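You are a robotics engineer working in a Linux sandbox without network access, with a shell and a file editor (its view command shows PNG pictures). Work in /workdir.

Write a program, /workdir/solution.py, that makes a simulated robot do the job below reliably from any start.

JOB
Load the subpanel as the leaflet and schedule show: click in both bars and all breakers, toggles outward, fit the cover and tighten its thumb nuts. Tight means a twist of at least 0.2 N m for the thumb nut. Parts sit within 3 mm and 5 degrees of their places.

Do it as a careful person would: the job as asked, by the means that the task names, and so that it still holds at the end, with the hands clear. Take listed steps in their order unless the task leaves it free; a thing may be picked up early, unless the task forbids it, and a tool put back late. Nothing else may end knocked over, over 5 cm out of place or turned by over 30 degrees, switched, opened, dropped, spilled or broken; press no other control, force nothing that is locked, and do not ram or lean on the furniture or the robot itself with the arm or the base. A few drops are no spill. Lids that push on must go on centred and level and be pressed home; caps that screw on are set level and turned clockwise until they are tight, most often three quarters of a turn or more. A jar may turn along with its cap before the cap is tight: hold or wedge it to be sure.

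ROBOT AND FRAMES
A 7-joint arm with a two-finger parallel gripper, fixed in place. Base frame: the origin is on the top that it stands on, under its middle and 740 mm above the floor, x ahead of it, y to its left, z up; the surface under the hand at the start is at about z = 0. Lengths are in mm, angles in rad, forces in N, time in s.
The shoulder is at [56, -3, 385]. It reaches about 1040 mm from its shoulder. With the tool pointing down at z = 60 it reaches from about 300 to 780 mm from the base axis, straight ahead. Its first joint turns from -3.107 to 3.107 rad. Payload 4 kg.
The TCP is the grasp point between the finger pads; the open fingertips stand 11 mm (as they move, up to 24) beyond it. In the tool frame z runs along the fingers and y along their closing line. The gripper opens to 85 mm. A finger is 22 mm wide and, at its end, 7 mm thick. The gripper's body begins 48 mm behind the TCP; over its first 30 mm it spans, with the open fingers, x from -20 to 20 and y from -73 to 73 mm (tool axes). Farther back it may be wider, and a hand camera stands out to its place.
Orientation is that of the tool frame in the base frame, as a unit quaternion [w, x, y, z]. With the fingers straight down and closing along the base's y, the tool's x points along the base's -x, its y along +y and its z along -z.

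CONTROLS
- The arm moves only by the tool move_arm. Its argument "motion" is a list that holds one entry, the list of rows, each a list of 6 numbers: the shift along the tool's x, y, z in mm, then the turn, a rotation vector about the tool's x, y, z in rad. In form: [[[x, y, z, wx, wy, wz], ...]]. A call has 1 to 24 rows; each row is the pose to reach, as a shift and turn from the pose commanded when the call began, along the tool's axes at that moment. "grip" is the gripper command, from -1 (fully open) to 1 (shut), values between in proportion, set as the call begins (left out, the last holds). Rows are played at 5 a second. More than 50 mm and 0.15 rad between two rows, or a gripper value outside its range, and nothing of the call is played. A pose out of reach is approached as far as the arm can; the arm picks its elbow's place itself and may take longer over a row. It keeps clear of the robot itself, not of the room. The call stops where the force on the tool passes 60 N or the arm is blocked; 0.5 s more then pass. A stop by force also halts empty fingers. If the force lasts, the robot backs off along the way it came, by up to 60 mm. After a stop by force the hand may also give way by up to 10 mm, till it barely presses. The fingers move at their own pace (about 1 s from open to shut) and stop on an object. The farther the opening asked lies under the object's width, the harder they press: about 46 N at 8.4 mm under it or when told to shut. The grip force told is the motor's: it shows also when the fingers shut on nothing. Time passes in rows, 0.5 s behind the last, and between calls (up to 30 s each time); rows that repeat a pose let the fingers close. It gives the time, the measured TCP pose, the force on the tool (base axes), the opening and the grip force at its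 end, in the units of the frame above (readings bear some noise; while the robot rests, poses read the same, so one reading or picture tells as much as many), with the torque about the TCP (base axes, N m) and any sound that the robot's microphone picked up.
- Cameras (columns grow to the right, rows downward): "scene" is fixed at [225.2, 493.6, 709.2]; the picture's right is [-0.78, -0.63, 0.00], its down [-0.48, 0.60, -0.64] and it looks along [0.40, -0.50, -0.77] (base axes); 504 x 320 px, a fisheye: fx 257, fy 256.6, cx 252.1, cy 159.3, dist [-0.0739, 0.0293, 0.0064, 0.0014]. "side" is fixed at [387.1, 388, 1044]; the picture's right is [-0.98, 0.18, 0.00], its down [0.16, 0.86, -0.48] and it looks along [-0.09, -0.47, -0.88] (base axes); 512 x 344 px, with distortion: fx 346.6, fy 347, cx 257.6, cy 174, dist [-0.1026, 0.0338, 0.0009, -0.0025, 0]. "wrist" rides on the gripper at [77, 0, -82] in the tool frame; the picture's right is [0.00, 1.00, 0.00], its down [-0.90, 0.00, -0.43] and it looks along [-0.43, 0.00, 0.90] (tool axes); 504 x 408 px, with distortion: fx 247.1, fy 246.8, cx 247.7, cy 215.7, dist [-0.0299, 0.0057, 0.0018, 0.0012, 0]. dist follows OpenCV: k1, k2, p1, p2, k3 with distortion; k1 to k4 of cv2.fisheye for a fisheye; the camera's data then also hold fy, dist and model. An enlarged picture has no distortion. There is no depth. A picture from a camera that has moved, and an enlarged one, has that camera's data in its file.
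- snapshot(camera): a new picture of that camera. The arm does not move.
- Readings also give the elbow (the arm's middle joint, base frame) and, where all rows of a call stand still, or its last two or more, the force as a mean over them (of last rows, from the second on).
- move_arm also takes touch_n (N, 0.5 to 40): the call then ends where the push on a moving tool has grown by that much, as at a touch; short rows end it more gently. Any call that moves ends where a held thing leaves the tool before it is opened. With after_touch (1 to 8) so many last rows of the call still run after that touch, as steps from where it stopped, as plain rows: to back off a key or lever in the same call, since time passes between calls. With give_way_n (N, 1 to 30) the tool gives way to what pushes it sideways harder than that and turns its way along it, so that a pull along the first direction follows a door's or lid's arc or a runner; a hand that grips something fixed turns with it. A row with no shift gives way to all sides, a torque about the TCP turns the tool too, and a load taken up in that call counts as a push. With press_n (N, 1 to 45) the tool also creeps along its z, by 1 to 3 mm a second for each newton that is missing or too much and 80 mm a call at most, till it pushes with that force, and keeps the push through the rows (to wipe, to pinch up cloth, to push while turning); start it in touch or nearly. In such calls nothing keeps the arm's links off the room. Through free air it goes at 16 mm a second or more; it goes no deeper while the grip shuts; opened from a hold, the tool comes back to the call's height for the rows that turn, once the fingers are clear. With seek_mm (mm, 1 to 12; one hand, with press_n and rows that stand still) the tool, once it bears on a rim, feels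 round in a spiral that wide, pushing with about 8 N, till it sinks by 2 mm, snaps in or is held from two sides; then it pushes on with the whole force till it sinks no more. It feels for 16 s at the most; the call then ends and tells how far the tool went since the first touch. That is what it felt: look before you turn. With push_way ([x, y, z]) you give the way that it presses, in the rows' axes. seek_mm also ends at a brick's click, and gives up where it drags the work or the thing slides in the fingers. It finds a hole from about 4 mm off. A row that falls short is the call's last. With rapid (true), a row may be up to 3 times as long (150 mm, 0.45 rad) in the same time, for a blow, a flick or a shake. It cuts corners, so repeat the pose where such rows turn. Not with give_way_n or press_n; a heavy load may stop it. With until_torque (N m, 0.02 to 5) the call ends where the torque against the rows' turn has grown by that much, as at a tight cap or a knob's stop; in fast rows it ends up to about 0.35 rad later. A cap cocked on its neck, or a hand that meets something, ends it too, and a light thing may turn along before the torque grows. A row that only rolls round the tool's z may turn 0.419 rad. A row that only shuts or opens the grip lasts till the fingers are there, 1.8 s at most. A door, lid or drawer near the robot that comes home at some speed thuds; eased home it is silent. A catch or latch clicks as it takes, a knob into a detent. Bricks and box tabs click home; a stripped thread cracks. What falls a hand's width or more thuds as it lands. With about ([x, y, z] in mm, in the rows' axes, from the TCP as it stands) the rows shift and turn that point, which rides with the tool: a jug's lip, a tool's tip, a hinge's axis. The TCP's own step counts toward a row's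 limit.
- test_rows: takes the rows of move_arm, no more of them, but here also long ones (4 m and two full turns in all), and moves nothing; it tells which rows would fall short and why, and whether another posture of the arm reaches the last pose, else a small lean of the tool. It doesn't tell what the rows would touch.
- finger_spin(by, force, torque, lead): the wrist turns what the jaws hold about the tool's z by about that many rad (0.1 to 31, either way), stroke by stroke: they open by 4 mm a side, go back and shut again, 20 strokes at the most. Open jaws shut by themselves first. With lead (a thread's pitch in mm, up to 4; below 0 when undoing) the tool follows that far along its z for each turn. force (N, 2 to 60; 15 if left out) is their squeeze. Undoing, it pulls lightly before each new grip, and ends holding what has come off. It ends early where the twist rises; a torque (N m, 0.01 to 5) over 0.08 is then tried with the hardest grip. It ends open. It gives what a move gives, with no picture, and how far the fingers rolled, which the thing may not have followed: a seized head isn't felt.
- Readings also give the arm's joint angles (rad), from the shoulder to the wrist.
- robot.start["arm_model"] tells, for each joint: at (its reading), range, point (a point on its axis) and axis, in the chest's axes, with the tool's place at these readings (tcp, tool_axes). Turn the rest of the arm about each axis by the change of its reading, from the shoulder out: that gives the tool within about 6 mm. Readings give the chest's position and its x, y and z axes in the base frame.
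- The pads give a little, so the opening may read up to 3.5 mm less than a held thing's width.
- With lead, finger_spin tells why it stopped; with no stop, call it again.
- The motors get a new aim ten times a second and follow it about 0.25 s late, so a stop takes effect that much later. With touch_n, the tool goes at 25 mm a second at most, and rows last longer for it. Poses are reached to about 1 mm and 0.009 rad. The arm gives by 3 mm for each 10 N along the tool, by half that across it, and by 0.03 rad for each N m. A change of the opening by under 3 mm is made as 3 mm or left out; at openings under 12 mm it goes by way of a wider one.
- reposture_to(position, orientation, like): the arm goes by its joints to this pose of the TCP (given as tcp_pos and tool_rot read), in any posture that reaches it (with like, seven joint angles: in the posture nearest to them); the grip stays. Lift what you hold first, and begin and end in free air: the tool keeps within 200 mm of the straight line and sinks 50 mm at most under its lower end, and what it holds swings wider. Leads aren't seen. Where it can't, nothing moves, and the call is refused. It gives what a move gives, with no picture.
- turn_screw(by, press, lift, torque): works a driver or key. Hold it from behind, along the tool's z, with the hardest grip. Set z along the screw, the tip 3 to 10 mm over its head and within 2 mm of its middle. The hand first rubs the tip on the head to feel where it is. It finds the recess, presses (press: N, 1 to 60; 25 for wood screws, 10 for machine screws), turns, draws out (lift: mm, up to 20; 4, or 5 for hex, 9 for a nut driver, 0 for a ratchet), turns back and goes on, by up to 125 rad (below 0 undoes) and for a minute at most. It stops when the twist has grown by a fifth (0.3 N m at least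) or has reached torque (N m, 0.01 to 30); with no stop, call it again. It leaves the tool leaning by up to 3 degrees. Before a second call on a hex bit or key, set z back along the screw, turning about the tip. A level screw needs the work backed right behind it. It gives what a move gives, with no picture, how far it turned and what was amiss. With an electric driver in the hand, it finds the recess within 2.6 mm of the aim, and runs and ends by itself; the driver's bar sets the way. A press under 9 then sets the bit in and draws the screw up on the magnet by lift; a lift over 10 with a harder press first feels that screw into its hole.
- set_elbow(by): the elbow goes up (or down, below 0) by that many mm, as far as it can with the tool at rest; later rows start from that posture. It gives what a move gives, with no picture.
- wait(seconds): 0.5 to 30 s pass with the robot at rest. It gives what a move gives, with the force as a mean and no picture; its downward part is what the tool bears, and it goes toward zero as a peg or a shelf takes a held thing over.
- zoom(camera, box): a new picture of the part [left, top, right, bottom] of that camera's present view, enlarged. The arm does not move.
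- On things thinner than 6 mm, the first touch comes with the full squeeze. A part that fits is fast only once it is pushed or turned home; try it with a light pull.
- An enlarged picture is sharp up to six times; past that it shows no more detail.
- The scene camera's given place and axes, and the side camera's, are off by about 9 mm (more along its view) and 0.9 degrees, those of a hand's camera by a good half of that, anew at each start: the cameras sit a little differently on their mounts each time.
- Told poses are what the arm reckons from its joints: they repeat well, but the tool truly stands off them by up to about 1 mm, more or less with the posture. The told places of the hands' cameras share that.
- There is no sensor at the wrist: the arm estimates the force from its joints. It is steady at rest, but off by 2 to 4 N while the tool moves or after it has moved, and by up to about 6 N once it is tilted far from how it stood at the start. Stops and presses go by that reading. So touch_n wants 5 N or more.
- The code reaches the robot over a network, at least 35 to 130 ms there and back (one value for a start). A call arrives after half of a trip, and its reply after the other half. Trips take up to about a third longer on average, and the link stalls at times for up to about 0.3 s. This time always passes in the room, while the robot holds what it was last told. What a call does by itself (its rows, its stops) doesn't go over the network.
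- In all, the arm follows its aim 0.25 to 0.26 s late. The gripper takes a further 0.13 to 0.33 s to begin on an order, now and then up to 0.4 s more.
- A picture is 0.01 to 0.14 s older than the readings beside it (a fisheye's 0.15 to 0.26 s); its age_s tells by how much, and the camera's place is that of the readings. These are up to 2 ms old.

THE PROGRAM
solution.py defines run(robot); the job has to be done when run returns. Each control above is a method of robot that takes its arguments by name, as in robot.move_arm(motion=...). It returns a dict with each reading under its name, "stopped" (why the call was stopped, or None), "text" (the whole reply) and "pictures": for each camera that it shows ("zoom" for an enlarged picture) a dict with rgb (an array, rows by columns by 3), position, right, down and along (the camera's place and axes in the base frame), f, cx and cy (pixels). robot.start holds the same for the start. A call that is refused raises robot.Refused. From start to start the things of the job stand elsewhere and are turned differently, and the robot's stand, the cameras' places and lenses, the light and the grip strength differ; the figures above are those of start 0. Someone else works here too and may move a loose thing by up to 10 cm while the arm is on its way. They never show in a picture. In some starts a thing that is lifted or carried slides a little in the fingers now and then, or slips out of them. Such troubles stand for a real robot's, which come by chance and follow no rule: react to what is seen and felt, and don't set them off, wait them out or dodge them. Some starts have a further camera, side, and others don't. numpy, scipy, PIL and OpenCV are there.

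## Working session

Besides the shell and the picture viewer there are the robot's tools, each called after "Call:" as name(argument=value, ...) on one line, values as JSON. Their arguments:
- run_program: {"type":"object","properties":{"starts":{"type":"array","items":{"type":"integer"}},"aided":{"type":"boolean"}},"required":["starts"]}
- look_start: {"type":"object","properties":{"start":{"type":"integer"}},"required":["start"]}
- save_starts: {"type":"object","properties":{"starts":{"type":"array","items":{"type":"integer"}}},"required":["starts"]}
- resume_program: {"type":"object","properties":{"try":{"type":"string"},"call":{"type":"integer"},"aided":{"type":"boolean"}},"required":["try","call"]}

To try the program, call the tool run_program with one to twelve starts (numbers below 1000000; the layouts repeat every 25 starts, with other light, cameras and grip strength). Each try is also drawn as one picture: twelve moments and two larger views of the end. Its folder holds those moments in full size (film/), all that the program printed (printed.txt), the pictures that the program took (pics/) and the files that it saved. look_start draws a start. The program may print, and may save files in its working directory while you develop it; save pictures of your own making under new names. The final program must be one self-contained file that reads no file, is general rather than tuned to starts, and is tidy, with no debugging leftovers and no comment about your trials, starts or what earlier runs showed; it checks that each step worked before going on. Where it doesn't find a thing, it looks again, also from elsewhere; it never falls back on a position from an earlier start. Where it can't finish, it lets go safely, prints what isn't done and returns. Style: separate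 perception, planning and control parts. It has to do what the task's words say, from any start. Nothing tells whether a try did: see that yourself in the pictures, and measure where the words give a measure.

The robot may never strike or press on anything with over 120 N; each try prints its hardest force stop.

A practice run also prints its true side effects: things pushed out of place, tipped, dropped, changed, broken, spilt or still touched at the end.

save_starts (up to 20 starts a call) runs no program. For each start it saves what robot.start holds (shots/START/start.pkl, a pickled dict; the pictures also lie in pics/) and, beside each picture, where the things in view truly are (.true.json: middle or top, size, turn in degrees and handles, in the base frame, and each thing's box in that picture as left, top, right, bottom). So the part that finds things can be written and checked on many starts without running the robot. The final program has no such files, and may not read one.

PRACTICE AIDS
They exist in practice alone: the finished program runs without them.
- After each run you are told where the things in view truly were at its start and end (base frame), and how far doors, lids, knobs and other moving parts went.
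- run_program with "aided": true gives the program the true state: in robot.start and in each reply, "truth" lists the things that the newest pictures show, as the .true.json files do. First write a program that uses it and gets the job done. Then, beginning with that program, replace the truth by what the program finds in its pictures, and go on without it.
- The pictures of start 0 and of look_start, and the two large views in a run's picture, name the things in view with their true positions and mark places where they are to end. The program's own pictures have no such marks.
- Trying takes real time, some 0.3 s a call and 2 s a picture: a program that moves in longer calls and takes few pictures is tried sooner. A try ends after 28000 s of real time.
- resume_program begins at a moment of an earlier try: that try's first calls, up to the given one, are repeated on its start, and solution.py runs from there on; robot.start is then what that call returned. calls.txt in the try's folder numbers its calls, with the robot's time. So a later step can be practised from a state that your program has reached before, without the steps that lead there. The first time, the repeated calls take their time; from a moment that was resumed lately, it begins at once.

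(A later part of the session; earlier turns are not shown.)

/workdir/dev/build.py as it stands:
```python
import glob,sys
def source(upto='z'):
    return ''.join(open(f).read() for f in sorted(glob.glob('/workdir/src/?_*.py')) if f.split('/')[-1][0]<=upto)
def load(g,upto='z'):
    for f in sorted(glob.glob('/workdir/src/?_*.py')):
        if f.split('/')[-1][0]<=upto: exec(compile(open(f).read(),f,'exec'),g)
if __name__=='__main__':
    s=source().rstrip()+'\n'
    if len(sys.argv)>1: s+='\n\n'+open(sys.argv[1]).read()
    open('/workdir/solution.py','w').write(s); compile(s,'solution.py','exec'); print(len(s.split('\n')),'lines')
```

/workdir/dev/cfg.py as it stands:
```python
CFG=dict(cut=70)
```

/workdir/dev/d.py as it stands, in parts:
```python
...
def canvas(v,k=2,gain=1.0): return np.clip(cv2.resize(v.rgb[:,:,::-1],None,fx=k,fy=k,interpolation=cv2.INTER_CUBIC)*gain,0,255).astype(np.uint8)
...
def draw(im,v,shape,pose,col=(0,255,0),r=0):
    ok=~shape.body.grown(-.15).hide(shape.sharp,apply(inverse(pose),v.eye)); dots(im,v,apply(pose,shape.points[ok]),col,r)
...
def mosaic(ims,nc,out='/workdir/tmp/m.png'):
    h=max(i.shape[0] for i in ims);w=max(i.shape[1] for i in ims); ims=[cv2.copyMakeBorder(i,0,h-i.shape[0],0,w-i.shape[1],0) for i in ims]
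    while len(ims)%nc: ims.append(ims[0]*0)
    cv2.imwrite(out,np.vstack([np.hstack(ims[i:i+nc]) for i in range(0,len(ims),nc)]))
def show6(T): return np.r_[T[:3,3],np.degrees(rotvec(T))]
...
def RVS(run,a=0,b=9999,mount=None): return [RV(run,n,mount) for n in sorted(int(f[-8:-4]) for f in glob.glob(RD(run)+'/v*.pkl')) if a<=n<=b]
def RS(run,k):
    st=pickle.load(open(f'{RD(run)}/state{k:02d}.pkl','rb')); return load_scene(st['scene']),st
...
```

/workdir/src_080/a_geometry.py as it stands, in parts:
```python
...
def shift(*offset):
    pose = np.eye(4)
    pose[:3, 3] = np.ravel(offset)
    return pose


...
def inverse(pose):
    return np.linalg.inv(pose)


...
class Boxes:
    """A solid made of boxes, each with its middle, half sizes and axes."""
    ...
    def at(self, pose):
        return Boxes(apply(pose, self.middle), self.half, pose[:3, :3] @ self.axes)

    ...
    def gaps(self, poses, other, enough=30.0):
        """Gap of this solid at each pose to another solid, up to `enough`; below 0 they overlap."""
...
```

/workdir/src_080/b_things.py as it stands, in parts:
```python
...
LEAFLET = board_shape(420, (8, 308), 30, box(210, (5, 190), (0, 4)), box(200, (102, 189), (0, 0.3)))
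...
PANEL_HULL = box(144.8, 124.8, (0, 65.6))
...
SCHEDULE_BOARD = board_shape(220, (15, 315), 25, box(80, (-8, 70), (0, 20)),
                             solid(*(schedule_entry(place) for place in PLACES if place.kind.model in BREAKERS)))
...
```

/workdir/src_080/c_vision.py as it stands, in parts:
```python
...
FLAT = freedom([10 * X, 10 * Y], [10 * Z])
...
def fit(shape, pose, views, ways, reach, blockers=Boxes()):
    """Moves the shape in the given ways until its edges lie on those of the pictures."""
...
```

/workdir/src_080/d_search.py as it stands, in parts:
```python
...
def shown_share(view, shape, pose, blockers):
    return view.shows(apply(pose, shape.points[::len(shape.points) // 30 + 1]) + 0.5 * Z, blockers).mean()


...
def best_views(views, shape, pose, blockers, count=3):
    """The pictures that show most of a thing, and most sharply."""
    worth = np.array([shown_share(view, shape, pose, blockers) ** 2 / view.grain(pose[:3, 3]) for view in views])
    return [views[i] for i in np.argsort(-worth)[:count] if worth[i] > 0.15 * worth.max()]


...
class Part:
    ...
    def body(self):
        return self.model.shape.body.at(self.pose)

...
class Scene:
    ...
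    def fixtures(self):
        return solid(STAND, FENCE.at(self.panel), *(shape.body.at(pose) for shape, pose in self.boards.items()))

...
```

```bash
cd /workdir; echo "CFG=dict(cut=70,stop=0)" > dev/cfg.py; python dev/build.py dev/tail.py; tail -3 solution.py; cat src/c_vision.py
```

```text
2530 lines
import sys, time, pickle, os, traceback, glob
np.set_printoptions(precision=2, suppress=True, linewidth=220)
exec(open('/workdir/dev/harness.py').read())
# ======================================================================================
# Perception: pictures, and fitting a shape's edges to them
# ======================================================================================

class View:
    """A picture of the hand camera, with the place of the camera and of the fingers."""

    def __init__(self, picture, told, opening, mount):
        self.rgb = picture['rgb']
        self.tone = cv2.GaussianBlur(np.sqrt(self.rgb.astype(np.float32) + 4), (0, 0), 0.7)
        self.size = np.array(self.rgb.shape[1::-1])
        self.focal = np.array([picture['f'], picture.get('fy', picture['f'])], float)
        self.centre = np.array([picture['cx'], picture['cy']], float)
        self.distortion = picture.get('dist', np.zeros(5))
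        self.told, self.tool = told, told @ inverse(CAMERA_ON_TOOL)
        self.fingers = (fingers(int(round(opening))) + box(30, 38, (-90, -64))).at(self.tool)
        self.remount(mount)

    def remount(self, mount):
        """Takes account of how the camera truly sits on its mount."""
        self.pose = self.told @ mount
        self.eye = self.pose[:3, 3]

    def project(self, points):
        local = (points - self.eye) @ self.pose[:3, :3]
        depth = np.maximum(local[..., 2], 1e-3)
        x, y = np.clip(local[..., 0] / depth, -2, 2), np.clip(local[..., 1] / depth, -2, 2)
        k1, k2, p1, p2, k3 = self.distortion
        r2 = x * x + y * y
        radial = 1 + r2 * (k1 + r2 * (k2 + r2 * k3))
        bent = np.stack([x * radial + 2 * p1 * x * y + p2 * (r2 + 2 * x * x),
                         y * radial + 2 * p2 * x * y + p1 * (r2 + 2 * y * y)], -1)
        return bent * self.focal + self.centre

    def grain(self, point):
        """The size of a pixel there, in mm."""
        return np.linalg.norm(point - self.eye) / self.focal[0]

    def frames(self, points, border=4):
        pixels = self.project(points)
        return ((pixels > border) & (pixels < self.size - 1 - border)).all(-1)

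    def shows(self, points, blockers):
        """Tells which points lie in the picture with neither the fingers nor a blocker before them."""
        shown = self.frames(points)
        if shown.any():
            middle = points[shown].mean(0)
            spread = np.linalg.norm(points[shown] - middle, axis=1).max()
            sight = np.linspace(middle, self.eye, int(np.linalg.norm(self.eye - middle) / 30) + 2)
            blockers = self.fingers.grown(1.5) + blockers
            near = blockers[blockers.distance(sight).min(1) < spread + 15]
            shown[shown] = ~near.hide(points[shown], self.eye)
        return shown

    def sample(self, image, pixels):
        flat = pixels.reshape(len(pixels), -1, 2).astype(np.float32)
        values = cv2.remap(image, flat, None, cv2.INTER_LINEAR, borderMode=cv2.BORDER_REPLICATE)
        return values.reshape(pixels.shape[:-1] + image.shape[2:])

    def sketch(self, shape):
        """The same view with nothing in it but the edges of a shape."""
        seen = self.frames(shape.points)
        seen[seen] = ~shape.body.grown(-0.15).hide(shape.sharp[seen], self.eye)
        half = shape.tangents * shape.lengths[:, None] / 2
        lines = self.project(np.stack([shape.points - half, shape.points + half], 1)[seen])
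        drawing, canvas = copy(self), np.full_like(self.tone, 5)
        cv2.polylines(canvas, np.rint(8 * lines).astype(np.int32), False, (15, 15, 15), shift=3)
        drawing.tone = cv2.GaussianBlur(canvas, (0, 0), 0.7)
        return drawing

    def colours(self, points):
        return self.sample(self.rgb, self.project(points)) if len(points) else np.zeros((0, 3))


@dataclass
class Edges:
    """What pictures show across a shape's edges: per edge point, the nearest steps in colour."""
    point: np.ndarray
    across: np.ndarray
    pixel: np.ndarray       # mm per pixel across the edge
    length: np.ndarray      # of the point's piece of edge, in pixels
    offset: np.ndarray
    strength: np.ndarray

    @staticmethod
    def joined(parts):
        return Edges(*(np.concatenate(column) for column in zip(*(vars(part).values() for part in parts))))

    def match(self, moved, spread):
        """Offset and weight of the step that suits each point best once it has moved across."""
        spread = np.maximum(spread, 0.7 * self.pixel)[:, None]
        weight = self.strength * np.exp(-0.5 * ((self.offset - moved[..., None]) / spread) ** 2)
        best = weight.argmax(-1)
        return self.offset[np.arange(len(self.point)), best], weight.max(-1)

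    def slopes(self, pivot):
        """How far each point moves across its edge for a shift, and a turn about the pivot."""
        return np.hstack([self.across, np.cross(self.point - pivot, self.across)])


def find_edges(shape, pose, view, reach, blockers):
    """Looks for colour steps within `reach` of each visible edge point; None if there are few."""
    eye = apply(inverse(pose), view.eye)
    sight, grain = unit(shape.points - eye), np.linalg.norm(shape.points - eye, axis=1) / view.focal[0]
    facing = np.linalg.norm(np.cross(sight, shape.tangents), axis=1)
    resolved = shape.outline | (abs((sight * shape.discs).sum(1)) > 2.5 * grain)
    seen = (facing > 0.3) & resolved & view.frames(apply(pose, shape.points))
    seen[seen] = ~shape.body.grown(-0.15).hide(shape.sharp[seen], eye)
    seen[seen] = view.shows(apply(pose, shape.points[seen]), blockers)
    if seen.sum() < 6:
        return None
    point, tangent = apply(pose, shape.points[seen]), shape.tangents[seen] @ pose[:3, :3].T
    across = unit(np.cross(point - view.eye, tangent))
    at = view.project(point)
    along = unit(view.project(point + 0.5 * tangent) - at)
    normal = along[:, ::-1] * [-1, 1]
    per_mm = ((view.project(point + 0.5 * across) - at) * normal).sum(1) * 2
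    normal, pixel = normal * np.sign(per_mm)[:, None], 1 / abs(per_mm)
    span = int(np.clip(reach / np.median(pixel), 2, 60)) + 2
    run = np.arange(-span, span + 0.1, 0.5)
    grid = (at[:, None, None] + run[:, None, None] * normal[:, None, None]
            + np.array([-1.5, 0, 1.5])[:, None] * along[:, None, None])
    strip = view.sample(view.tone, grid)
    profile = strip.mean(2)
    step = np.linalg.norm(profile[:, 2:] - profile[:, :-2], axis=2)
    askew = np.linalg.norm(strip[:, 2:-2, 2] - strip[:, 2:-2, 0], axis=2) / 3
    before, here, after = step[:, :-2], step[:, 1:-1], step[:, 2:]
    peak = (here > before) & (here >= after)
    offset = run[2:-2] + 0.25 * (before - after) / np.minimum(before + after - 2 * here, -1e-6)
    clear = np.maximum(here - askew, 0) * peak
    strength = clear ** 2 / (clear ** 2 + 0.3 ** 2)
    order = np.argsort(-strength * (1 - 0.3 * abs(run[2:-2]) / span), axis=1)[:, :5]
    strength = np.pad(np.take_along_axis(strength, order, 1), ((0, 0), (0, 5 - order.shape[1])))
    offset = np.pad(np.take_along_axis(offset * peak, order, 1), ((0, 0), (0, 5 - order.shape[1])))
    return Edges(point, across, pixel, (shape.lengths * facing / grain)[seen], offset * pixel[:, None], strength)


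def settle(edges, slopes, spread, start=None, known=0.0, worth=20):
    """Least squares on the matched steps, drawn ever tighter. The unknowns are scaled so that
    1 is their usual size; `known` is how far they have strayed from their usual value already.
    The points err together, so they count as no more than `worth` independent ones."""
    change = np.zeros(slopes.shape[1]) if start is None else start
    for width in np.geomspace(max(spread, 0.25), 0.25, 6):
        offset, weight = edges.match(slopes @ change, width)
        weight = weight * worth / max(weight.sum(), worth) / (0.25 * edges.pixel ** 2 + 0.25 ** 2)
        system = slopes.T @ (slopes * weight[:, None]) + np.eye(len(change))
        change = np.linalg.solve(system, slopes.T @ (weight * offset) - known)
    return change


def scan(edges, slopes, reach):
    """The best of a grid of values of the first three unknowns, and the grid's step in mm."""
    step = max(reach / 5, 0.8 * np.median(edges.pixel))
    ticks = np.arange(-int(reach / step), int(reach / step) + 1) * step
    scale = np.percentile(abs(slopes[:, :3]), 95, axis=0) + 1e-3
    grid = np.array(list(itertools.product(*[ticks[abs(ticks) <= 3 * s] / s for s in scale])))
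    some = slice(None, None, len(slopes) // 200 + 1)
    few = Edges(*(column[some] for column in vars(edges).values()))
    votes = few.match(grid @ slopes[some, :3].T, 0.6 * step)[1] @ few.length
    return np.pad(grid[votes.argmax()], (0, slopes.shape[1] - 3)), step


def freedom(shifts, turns):
    """The ways that a thing may move, as columns (shift, turn in rad) of their usual size. The
    first two shifts and the first turn are the ones that are searched widely."""
    columns = [np.r_[v, 0, 0, 0] for v in shifts] + [np.r_[0, 0, 0, np.radians(v)] for v in turns]
    columns.insert(2, columns.pop(len(shifts)))
    return np.column_stack(columns)


FLAT = freedom([10 * X, 10 * Y], [10 * Z])
NEARLY_FLAT = freedom([2 * X, 2 * Y, 0.6 * Z], [2 * Z, 0.15 * X, 0.15 * Y])
ALMOST_FIXED = freedom([1.5 * X, 1.5 * Y, 1.0 * Z], [0.3 * Z, 0.15 * X, 0.15 * Y])
ANY_WAY = freedom([10 * X, 10 * Y, 10 * Z], [10 * Z, 5 * X, 5 * Y])


@dataclass
class Fit:
    pose: np.ndarray
    score: float = 0.0      # the share of the visible edges that the pictures bear out
    seen: float = 0.0       # how many edge points were visible, against all in the shape's outline
    weight: float = 0.0     # how many pixels of edge speak for it, beyond what chance gives


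def fit(shape, pose, views, ways, reach, blockers=Boxes()):
    """Moves the shape in the given ways until its edges lie on those of the pictures."""
    result, total = Fit(pose), np.zeros(ways.shape[1])
    for window in [reach] + [w for w in (3.0, 1.2) if w < reach]:
        found = [find_edges(shape, result.pose, view, 1.3 * window, blockers) for view in views]
        if not any(found):
            return Fit(result.pose)
        edges = Edges.joined([part for part in found if part])
        pivot = apply(result.pose, shape.middle)
        slopes = edges.slopes(pivot) @ ways
        start, spread = scan(edges, slopes, window) if window == reach > 1.5 else (None, window / 3)
        change = settle(edges, slopes, spread, start, total)
        total += change
        motion = ways @ change
        matched = edges.match(slopes @ change, 0.4)[1]
        result = Fit(shift(motion[:3]) @ about(pivot, twist(motion[3:])) @ result.pose, matched.mean(),
                     len(slopes) / shape.outline.sum(), (matched - 0.3) @ edges.length)
    return result


def fit_in_hand(shape, grip, was_up, view, blockers):
    """Where a part lies between the pads, and whether it has slid there. Unless it has, its slant and
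    its height along `was_up` (in its own frame) are known from the table that it was taken off."""
    pose, closing = view.tool @ inverse(grip.pose), view.tool[:3, 1]
    up = pose[:3, :3] @ was_up
    level = np.cross(closing, up)
    unmoved = fit(shape, pose, [view], freedom([2 * level, 0.6 * up, 0.5 * closing],
                                               [0.15 * closing, 0.3 * up, 0.15 * level]), 4, blockers)
    ways = freedom([2 * level, 2 * up, 0.5 * closing], [2.5 * closing, 0.4 * up, 0.4 * level])
    pinch = apply(view.tool, (fingertip(grip.width) - 7) * Z)
    guesses = [shift(-drop * unit(Z - closing * closing[2])) @ about(pinch, turn(closing, angle)) @ pose
               for drop in range(0, 36, 5) for angle in np.r_[-45:46:7.5]]
    fits = [fit(shape, guess, [view], ways, 4, blockers) for guess in guesses
            if shape.body.at(guess).distance(pinch[None]).min() < 9]
    moved = max(fits, key=lambda each: each.weight, default=unmoved)
    distance, angle = difference(moved.pose @ shift(shape.middle), unmoved.pose @ shift(shape.middle))
    slid = moved.weight > (1.35 if distance > 3 or angle > 7 else 2.2) * unmoved.weight + 20
    return moved if slid else unmoved, slid


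def sight_panel(guess, view, reach):
    """The panel as one picture shows it, within `reach` of the guess and either way round. Its slots
    repeat, so the fit begins at many places, and the best of these go on."""
    steps, fits = np.arange(-reach, reach + 1, 20), []
    starts = [guess @ shift(x, y, 0) for x, y in itertools.product(steps, steps)]
    for ways, window, keep in ((FLAT, 12, 5), (ANY_WAY, 6, 4), (ANY_WAY, 4, 1)):
        fits = sorted((fit(PANEL, start, [view], ways, window) for start in starts), key=lambda each: -each.weight)
        starts = [shift(depth * unit(view.eye - guess[:3, 3])) @ each.pose @ turn(Z, yaw)
                  for each in fits[:keep] for depth in (-12, 0, 12) for yaw in (0, 180)]
    return fits[0]


def calibrate(sightings):
    """How the camera sits on its mount, and where the panel stands, from pictures of the panel, each with
    its pose in the camera's frame. At each the arm may have been a little off its readings."""
    def motion(values, usual_shift, usual_turn):
        return shift(usual_shift * values[:3]) @ twist(np.radians(usual_turn) * values[3:])

    def poses(unknowns):
        return motion(unknowns[:6], 6, 0.7), first @ motion(np.r_[unknowns[6:8], 0, 0, 0, unknowns[8]], 50, 20)

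    def errors(unknowns):
        (mount, panel), rows = poses(unknowns), [unknowns]
        for (view, seen), slip in zip(sightings, unknowns[9:].reshape(-1, 6)):
            there = apply(seen, marks)
            due = apply(inverse(view.told @ motion(slip, 0.5, 0.06) @ mount) @ panel, marks)
            framed = view.frames(apply(view.pose, there))
            rows.append((due * there[:, 2:] / due[:, 2:] - there)[framed, :2].ravel() / 0.3)
        return np.concatenate(rows)

    marks = (PANEL_HULL + box(84, 90, (4, 20)) + box(40, 40, (14, 20))).corners()
    first = flattened(sightings[0][0].pose @ sightings[0][1])
    return poses(least_squares(errors, np.zeros(9 + 6 * len(sightings)), loss='soft_l1', f_scale=2).x)
```

Call:
run_program(starts=[520])

```text
start 520: the program ran to its end; ended at 217 s after 77 calls; force stops 0; side effects: none; picture: runs/082_start520/film.png
truly, at the start (base frame, mm): subpanel middle [289.0, 141.0, 42.0], turned -89.0 degrees; panel cover middle [291.0, -202.0, 9.0], turned -75.0 degrees; neutral bar middle [477.0, -42.0, 9.0], turned -1.0 degrees; ground bar middle [546.0, -127.0, 7.0], turned 173.0 degrees; dryer breaker middle [368.0, 394.0, 25.0], turned -37.0 degrees; fifteen amp breaker middle [206.0, 661.0, 12.0], turned 15.0 degrees; ground fault breaker middle [495.0, 456.0, 12.0], turned -109.0 degrees; fifteen amp breaker middle [242.0, 608.0, 12.0], turned -131.0 degrees; fifteen amp breaker middle [121.0, 350.0, 12.0], turned -96.0 degrees; ground fault breaker middle [484.0, 119.0, 12.0], turned 134.0 degrees; twenty amp breaker middle [267.0, 471.0, 12.0], turned 104.0 degrees; arc fault breaker middle [158.0, 475.0, 12.0], turned -69.0 degrees; twenty amp breaker middle [499.0, 622.0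, 12.0], turned 84.0 degrees; range breaker middle [370.0, 553.0, 34.0], turned -81.0 degrees; arc fault breaker middle [233.0, 353.0, 12.0], turned 56.0 degrees; twenty amp breaker middle [372.0, 673.0, 12.0], turned -118.0 degrees
truly, at the end (base frame, mm): subpanel middle [289.0, 141.0, 42.0], turned -89.0 degrees; panel cover middle [291.0, -202.0, 9.0], turned -75.0 degrees; neutral bar middle [477.0, -42.0, 9.0], turned -1.0 degrees; ground bar middle [546.0, -127.0, 7.0], turned 173.0 degrees; dryer breaker middle [368.0, 394.0, 25.0], turned -37.0 degrees; fifteen amp breaker middle [206.0, 661.0, 12.0], turned 15.0 degrees; ground fault breaker middle [495.0, 456.0, 12.0], turned -109.0 degrees; fifteen amp breaker middle [242.0, 608.0, 12.0], turned -131.0 degrees; fifteen amp breaker middle [121.0, 350.0, 12.0], turned -96.0 degrees; ground fault breaker middle [484.0, 119.0, 12.0], turned 134.0 degrees; twenty amp breaker middle [267.0, 471.0, 12.0], turned 104.0 degrees; arc fault breaker middle [158.0, 475.0, 12.0], turned -69.0 degrees; twenty amp breaker middle [499.0, 622.0, 12.0], turned 84.0 degrees; range breaker middle [370.0, 553.0, 34.0], turned -81.0 degrees; arc fault breaker middle [233.0, 353.0, 12.0], turned 56.0 degrees; twenty amp breaker middle [372.0, 673.0, 12.0], turned -118.0 degrees
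Stopped: dev stop. Not done: neutral bar (left holder); ground bar (ri
step 0 t=217 real=195
```

```bash
cd /workdir; grep -v '   \. \|pic \|sight\|cal ' runs/082_start520/log.txt | cut -c1-150 | head -40; cat > tmp/t.py <<'E'
import sys; sys.path.insert(0,'/workdir/dev')
from d import *
sc,st=RS('082_start520',0)
for k,v in sc.boards.items(): print(k is LEAFLET, show6(inverse(sc.panel)@v), v[:3,3])
vs=[v for v in RVS('082_start520',mount=st['mount']) if 'dist' in v.d]
ims=[]
for v in vs:
    sh=max([shown_share(v,SCHEDULE_BOARD,sc.panel@shift(-330,250,0),Boxes())])
    if sh>0.2:
        im=canvas(v,1)
        for k,p in sc.boards.items(): draw(im,v,k,p,r=1)
        cv2.putText(im,str(v.n),(3,14),0,.5,(0,255,255),1); ims.append(im)
print(len(ims)); mosaic(ims[:9],3)
E
python tmp/t.py
```

```text
  35     94 measure_panel -> (True, array([-3.6, -0.5,  0.9, -0.2,  0.1, -0.8]), array([289.7, 141. ,  -0. ,  -0. ,  -0. , -88.5])) cpu=47.6
  35     94 tour 
  76    190 search -> 18 cpu=9.5
  76    190 survey -> 2 boards
<cover [ 290 -204    9] +z s=0.74 g=1.3>
<ground fa [496 454  12] -y s=0.67 g=1.4 mis=0.04/0.46>
<ground fa [485 117  12] -y s=0.64 g=1.4 mis=0.09/0.49>
<20 A brea [500 621  12] +y s=0.53 g=1.3 mis=0.09/1.48>
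<arc fault [159 475  12] +y s=0.51 g=1.5 mis=0.20/0.48>
<20 A brea [269 471  12] +y s=0.49 g=1.5 mis=0.26/1.11>
<arc fault [234 353  12] +y s=0.46 g=1.5 mis=0.22/0.64>
<15 A brea [208 660  12] -y s=0.45 g=1.5 mis=0.28/1.32>
<20 A brea [374 673  12] +y s=0.44 g=1.4 mis=0.24/1.41>
<dryer bre [369 393  25] -y s=0.43 g=1.4 mis=0.27/1.51>
<15 A brea [121 349  12] -y s=0.42 g=1.4 mis=0.12/1.39>
<15 A brea [242 608  12] -y s=0.38 g=1.6 mis=0.31/1.42>
<range bre [372 553  34] +z s=0.37 g=1.3 mis=0.33/1.68>
<neutral b [478 -43   9] +z s=0.54 g=1.5 scr=1.1>
<ground ba [ 543 -127    7] -x s=0.59 g=1.5 scr=0.0>
<ground ba [575 510   8] -z s=0.52 g=1.4 scr=1.8>
<thumb nut [ 496 -147    8] +z s=0.66 g=1.4>
<thumb nut [ 668 -119    8] +z s=0.65 g=1.4> cpu=90.3
  76    190 SETBACK dev stop
  76    190 PRINT Stopped: dev stop. Not done: neutral bar (left holder); ground bar (right holder); dryer breaker (left column, place 1); 15 A breake
  77    217 PRINT step 0 t=217 real=195
True [ -1.22 239.49   0.    -0.     0.    -1.25] [529.09 148.48   0.  ]
False [101.01 256.13  -0.    -0.    -0.    -1.8 ] [548.38  46.72   0.  ]
6
```

View /workdir/tmp/m.png

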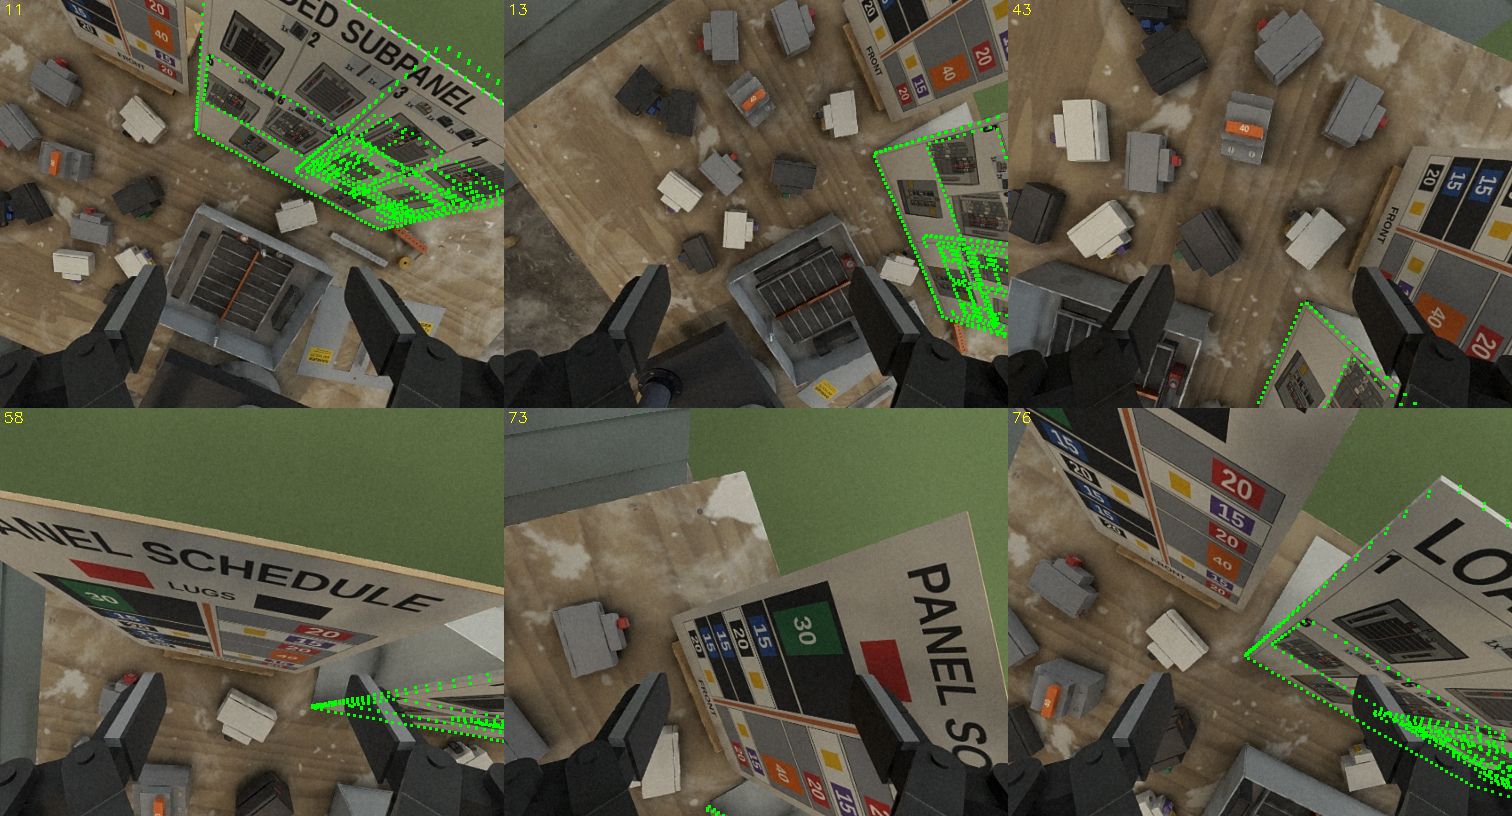

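```bash
cd /workdir; cat src/a_geometry.py | sed -n '/^class Boxes/,$p' | head -120; cat > tmp/t.py <<'E'
import sys; sys.path.insert(0,'/workdir/dev')
from d import *
sc,st=RS('082_start520',0)
vs=[v for v in RVS('082_start520',mount=st['mount']) if 'dist' in v.d]
sc.boards.pop(SCHEDULE_BOARD)
guesses = [sc.panel @ shift(x, y, 0) for x in range(-500, 501, 40) for y in range(200, 321, 40)]
shape=SCHEDULE_BOARD
blockers = sc.fixtures() + PANEL_HULL.at(sc.panel)
rows=[]
for guess, gap in zip(guesses, shape.body.gaps(guesses, blockers)):
    if gap>-15:
        bv=best_views(vs, shape, guess, blockers, 2)
        f=fit(shape, guess, bv, FLAT, 30, blockers)
        rows.append((f.weight,f.score,f.seen,gap,shape.body.gaps(f.pose,blockers)[0],show6(inverse(sc.panel)@guess)[:2],show6(inverse(sc.panel)@f.pose)[[0,1,5]],[v.n for v in bv]))
rows.sort(key=lambda r:-r[0])
for r in rows[:14]: print('%.0f %.2f %.2f gap %.0f %.0f'%r[:5],*r[5:])
E
python tmp/t.py
```

```text
class Boxes:
    """A solid made of boxes, each with its middle, half sizes and axes."""

    def __init__(self, middle=(), half=(), axes=None):
        self.middle = np.reshape(middle, (-1, 3)).astype(float)
        self.half = np.reshape(half, (-1, 3)).astype(float)
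        self.axes = np.tile(np.eye(3), (len(self), 1, 1)) if axes is None else axes

    def __len__(self):
        return len(self.middle)

    def __getitem__(self, which):
        return Boxes(self.middle[which], self.half[which], self.axes[which].reshape(-1, 3, 3))

    def __add__(self, other):
        return Boxes(np.vstack([self.middle, other.middle]), np.vstack([self.half, other.half]),
                     np.vstack([self.axes, other.axes]))

    def at(self, pose):
        return Boxes(apply(pose, self.middle), self.half, pose[:3, :3] @ self.axes)

    def grown(self, margin):
        return Boxes(self.middle, self.half + margin, self.axes)

    def corners(self):
        offsets = (CUBE * self.half[:, None]) @ self.axes.transpose(0, 2, 1)
        return (self.middle[:, None] + offsets).reshape(-1, 3)

    def faces(self, share):
        """Nine points on the middle part of each face, and the face's normal at each."""
        spots = np.array([np.roll([side, a, b], axis) for axis in range(3) for side in (-1, 1)
                          for a in (-share, 0, share) for b in (-share, 0, share)])
        normals = np.trunc(spots) @ self.axes.transpose(0, 2, 1)
        points = self.middle[:, None] + (spots * self.half[:, None]) @ self.axes.transpose(0, 2, 1) + 0.2 * normals
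        return points.reshape(-1, 3), normals.reshape(-1, 3)

    def local(self, points):
        """Points (p, 3) in each box's own frame: (boxes, 3, p)."""
        return self.axes.transpose(0, 2, 1) @ (points.T - self.middle[..., None])

    def distance(self, points):
        """Distance of each point from each box: (boxes, p)."""
        return np.linalg.norm(np.maximum(abs(self.local(points)) - self.half[..., None], 0), axis=1)

    def pierced(self, starts, ends):
        """How far along each line it last leaves the solid, as a share of the line; 0 if it misses."""
        start = self.local(starts)
        way = self.local(ends) - start + 1e-9
        centre, spread = -start / way, self.half[..., None] / abs(way)
        enter, leave = (centre - spread).max(1), (centre + spread).min(1)
        return np.where((enter < leave) & (enter < 1), leave, 0).max(0, initial=0)

    def hide(self, points, eye):
        """Tells for each point whether the solid lies between it and the eye."""
        return self.pierced(points, eye[None]) > 0

    def top(self, points):
        """How high the solid reaches above each point."""
        return 2000 * self.pierced(points, points + 2000 * Z)

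    def gaps(self, poses, other, enough=30.0):
        """Gap of this solid at each pose to another solid, up to `enough`; below 0 they overlap."""
        poses = np.reshape(poses, (-1, 4, 4))
        if len(poses) > 200:
            return np.concatenate([self.gaps(poses[k:k + 200], other, enough) for k in range(0, len(poses), 200)])
        result = np.full(len(poses), float(enough))
        middle = self.middle @ poses[:, :3, :3].transpose(0, 2, 1) + poses[:, None, :3, 3]
        reach = np.linalg.norm(self.half, axis=1) + enough
        low, high = (middle - reach[:, None]).min((0, 1)), (middle + reach[:, None]).max((0, 1))
        extent = (abs(other.axes) @ other.half[:, :, None])[..., 0]
        other = other[((other.middle + extent > low) & (other.middle - extent < high)).all(1)]
        if not len(other):
            return result
        near = other.distance(middle.reshape(-1, 3)).reshape(len(other), len(poses), -1) < reach
        j, n, i = np.nonzero(near)
        back = other.axes[j].transpose(0, 2, 1)
        offset = (back @ (middle[n, i] - other.middle[j])[..., None])[..., 0]
        axes = back @ poses[n, :3, :3] @ self.axes[i]
        np.minimum.at(result, n, separation(offset, axes, self.half[i], other.half[j], enough))
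        return result


def separation(offset, axes, half, fixed_half, enough):
    """Separating-axis gap of pairs of boxes; the first is given in the frame of the second."""
    size = abs(axes)
    gap = np.maximum(
        (abs(offset) - fixed_half - np.einsum('nij,nj->ni', size, half)).max(1),
        (abs(np.einsum('nij,ni->nj', axes, offset)) - half - np.einsum('nij,ni->nj', size, fixed_half)).max(1))
    close = gap < enough
    t, r, s, a, b = offset[close, :, None], axes[close], size[close], fixed_half[close, :, None], half[close, None]
    p, q = [1, 2, 0], [2, 0, 1]
    crossed = (abs(t[:, q] * r[:, p] - t[:, p] * r[:, q]) - a[:, p] * s[:, q] - a[:, q] * s[:, p]
               - b[:, :, p] * s[:, :, q] - b[:, :, q] * s[:, :, p])
    sine = np.sqrt(np.maximum(1 - r * r, 1e-9))
    gap[close] = np.maximum(gap[close], np.where(sine > 0.05, crossed / sine, -np.inf).max((1, 2)))
    return gap


def box(x, y, z):
    """One box from its three spans; a single number stands for a span about zero."""
    spans = np.array([(-s, s) if np.isscalar(s) else s for s in (x, y, z)], float)
    return Boxes(spans.mean(1), abs(spans[:, 1] - spans[:, 0]) / 2)


def solid(*parts):
    return sum(parts, Boxes())


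def mirrored(boxes, axis):
    """The solid together with its mirror image across the plane normal to an axis."""
    flip = np.diag(1 - 2 * axis)
    return boxes + Boxes(boxes.middle @ flip, boxes.half, flip @ boxes.axes @ flip)


160 0.43 0.11 gap -4 -14 [100. 280.] [100.99 256.02  -1.74] [61]
62 0.63 0.03 gap -4 -22 [-60. 280.] [-55.83 264.38   6.  ] [58]
34 0.51 0.02 gap -4 -14 [ 60. 280.] [ 55.4  259.79  -3.28] [61]
21 0.32 0.23 gap -4 -19 [-100.  280.] [-95.66 264.5    4.52] [76, 58]
0 0.00 0.00 gap -4 -15 [ 20. 280.] [ 17.3  257.92  -2.61] [61]
-11 0.30 0.91 gap -15 -12 [-100.  240.] [-108.57  253.02   -1.48] [11, 9]
-83 0.31 1.53 gap 30 30 [-380.  280.] [-369.35  291.68   -6.71] [73, 58]
-93 0.29 1.52 gap -15 -15 [ 20. 240.] [  5.62 245.96  -3.2 ] [11, 9]
-161 0.14 0.18 gap -4 -4 [-60. 320.] [-47.94 306.3   10.5 ] [58]
-208 0.11 0.23 gap -4 -4 [-20. 320.] [-26.08 304.68   7.51] [58, 61]
-229 0.28 0.42 gap -4 -21 [-140.  280.] [-125.18  258.82    3.45] [58, 76]
-264 0.21 0.55 gap -4 -12 [-20. 280.] [-17.59 250.51  -1.63] [61, 11]
-272 0.27 1.56 gap 20 23 [-340.  280.] [-341.11  287.46    3.92] [58, 73]
-314 0.20 0.58 gap -4 -14 [140. 280.] [126.71 254.42  -1.04] [61, 9]
```

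```bash
cd /workdir; cat > tmp/t.py <<'E'
import sys; sys.path.insert(0,'/workdir/dev')
from d import *
import os,re
rows={}
for f in sorted(glob.glob('/workdir/runs/0[6-8]*/state00.pkl')):
    run=f.split('/')[-2]; s=int(run.split('start')[1].split('_')[0])
    try: st=pickle.load(open(f,'rb'))
    except Exception as e: continue
    b=st['scene']['boards']; P=st['scene']['panel']
    rows.setdefault(s%25,[]).append((run[:3]+'_'+str(s),[tuple(np.round(show6(inverse(P)@b[k])[[0,1,5]]).astype(int).tolist()) if k in b else None for k in (0,1)], len(glob.glob(os.path.dirname(f)+'/v00*.pkl'))))
for k in sorted(rows):
    print(k,' | '.join(f"{r[0]} L{r[1][0]} S{r[1][1]}".replace(', ',',')+('' if r[2] else '*') for r in rows[k][-5:]))
print(sum(len(r) for r in rows.values()), sum(x[2]>0 for r in rows.values() for x in r))
E
python tmp/t.py
```

```text
0 063_475 L(-5,205,-1) S(-360,269,-2) | 080_500 L(-2,205,-1) S(-359,272,-1)
1 077_476 L(6,245,1) S(-337,275,2) | 080_501 L(5,246,1) S(-338,274,2)
2 060_452 L(-37,212,-2) S(-396,272,1) | 077_477 L(-36,212,-2) S(-395,272,2) | 080_502 L(-35,211,-2) S(-394,274,1)
3 060_453 L(-14,236,1) S(-429,258,-5) | 077_478 L(-11,236,1) S(-428,259,-5) | 080_503 L(-14,236,1) S(-429,257,-5)
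4 060_454 L(-1,218,0) S(-367,257,0) | 077_479 L(0,219,0) S(-367,256,0) | 080_504 L(0,219,0) S(-367,255,0)
5 060_455 L(-1,219,0) S(-401,267,-9) | 077_480 L(0,218,0) S(-399,268,-8) | 080_505 L(-1,219,0) S(78,273,-10)
6 060_456 L(-3,243,0) S(-359,290,-2) | 077_481 L(-4,243,0) S(-362,287,-3) | 080_506 L(-5,243,0) S(-361,288,-2)
7 071_100032 L(-9,220,-1) S(-384,273,1) | 071_100057 L(-9,219,-1) S(-383,273,1) | 071_100082 L(-10,219,0) S(-385,271,1) | 077_482 L(-11,220,-1) S(-385,271,1) | 080_507 L(-10,220,-1) S(-385,272,1)
8 060_458 L(-1,219,0) S(-378,266,0) | 077_483 L(-2,218,0) S(-377,264,0) | 080_508 L(-2,219,0) S(-378,266,0)
9 060_459 L(31,207,-4) S(-356,260,-5) | 071_100084 L(30,207,-4) S(-356,260,-5) | 077_484 L(20,208,-4) S(-357,260,-5) | 080_509 L(22,208,-4) S(-355,262,-5)
10 060_460 L(1,218,0) S(-375,259,-7) | 071_100035 L(-1,219,0) S(-376,258,-7) | 077_485 L(-1,219,0) S(-376,258,-7) | 080_510 L(-1,220,0) S(-377,258,-7)
11 060_461 L(14,189,1) S(-366,214,-3) | 077_486 L(14,187,1) S(-366,215,-4) | 080_511 L(13,188,1) S(-366,215,-4)
12 060_462 L(10,227,-1) S(-386,286,-6) | 071_100087 L(10,227,-1) S(-384,289,-6) | 077_487 L(10,226,-1) S(-384,289,-6)
13 060_463 L(-1,218,0) S(-383,266,-5) | 079_488 L(0,217,0) S(-384,265,-4)
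14 063_464 L(-18,242,2) S(-379,270,-3) | 079_489 L(-18,242,2) S(-450,264,-14)
15 063_465 L(-5,234,-3) S(-348,295,5) | 071_100090 L(-5,234,-3) S(54,268,-3) | 079_490 L(-5,234,-3) S(-425,285,-8)
16 063_466 L(0,218,0) S(-357,261,-6) | 079_491 L(-1,220,0) S(-357,262,-6)
17 063_467 L(-6,219,0) S(-367,244,0) | 079_492 L(-6,219,0) S(-366,244,0)
18 063_468 L(-1,219,0) S(-359,270,1) | 071_468 L(0,218,0) S(-357,267,1) | 079_493 L(0,217,0) S(-355,268,1)
19 063_469 L(-30,214,3) S(-395,252,-1) | 079_494 L(-32,215,3) S(-396,250,-1)
20 063_470 L(-2,241,-1) S(-357,295,-2) | 079_495 L(-3,240,-1) S(91,262,-6) | 082_520 L(-1,239,-1) S(101,256,-2)
21 063_471 L(-1,219,0) S(-375,241,5) | 071_100021 L(-1,218,0) S(-373,244,7) | 071_100046 L(0,218,0) S(-375,241,4) | 079_496 L(0,218,0) S(-375,246,5)
22 063_472 L(2,237,-2) SNone | 079_497 L(3,236,-2) S(-371,264,10)
23 063_473 L(-4,238,-1) S(-379,290,-2) | 071_100048 L(-3,237,-1) S(-378,290,-3) | 079_498 L(-1,237,-1) S(-377,291,-2)
24 063_474 L(4,254,-3) S(-376,324,-5) | 071_100099 L(3,254,-3) S(-379,323,-5) | 079_499 L(3,254,-3) S(-377,323,-5)
73 73
```

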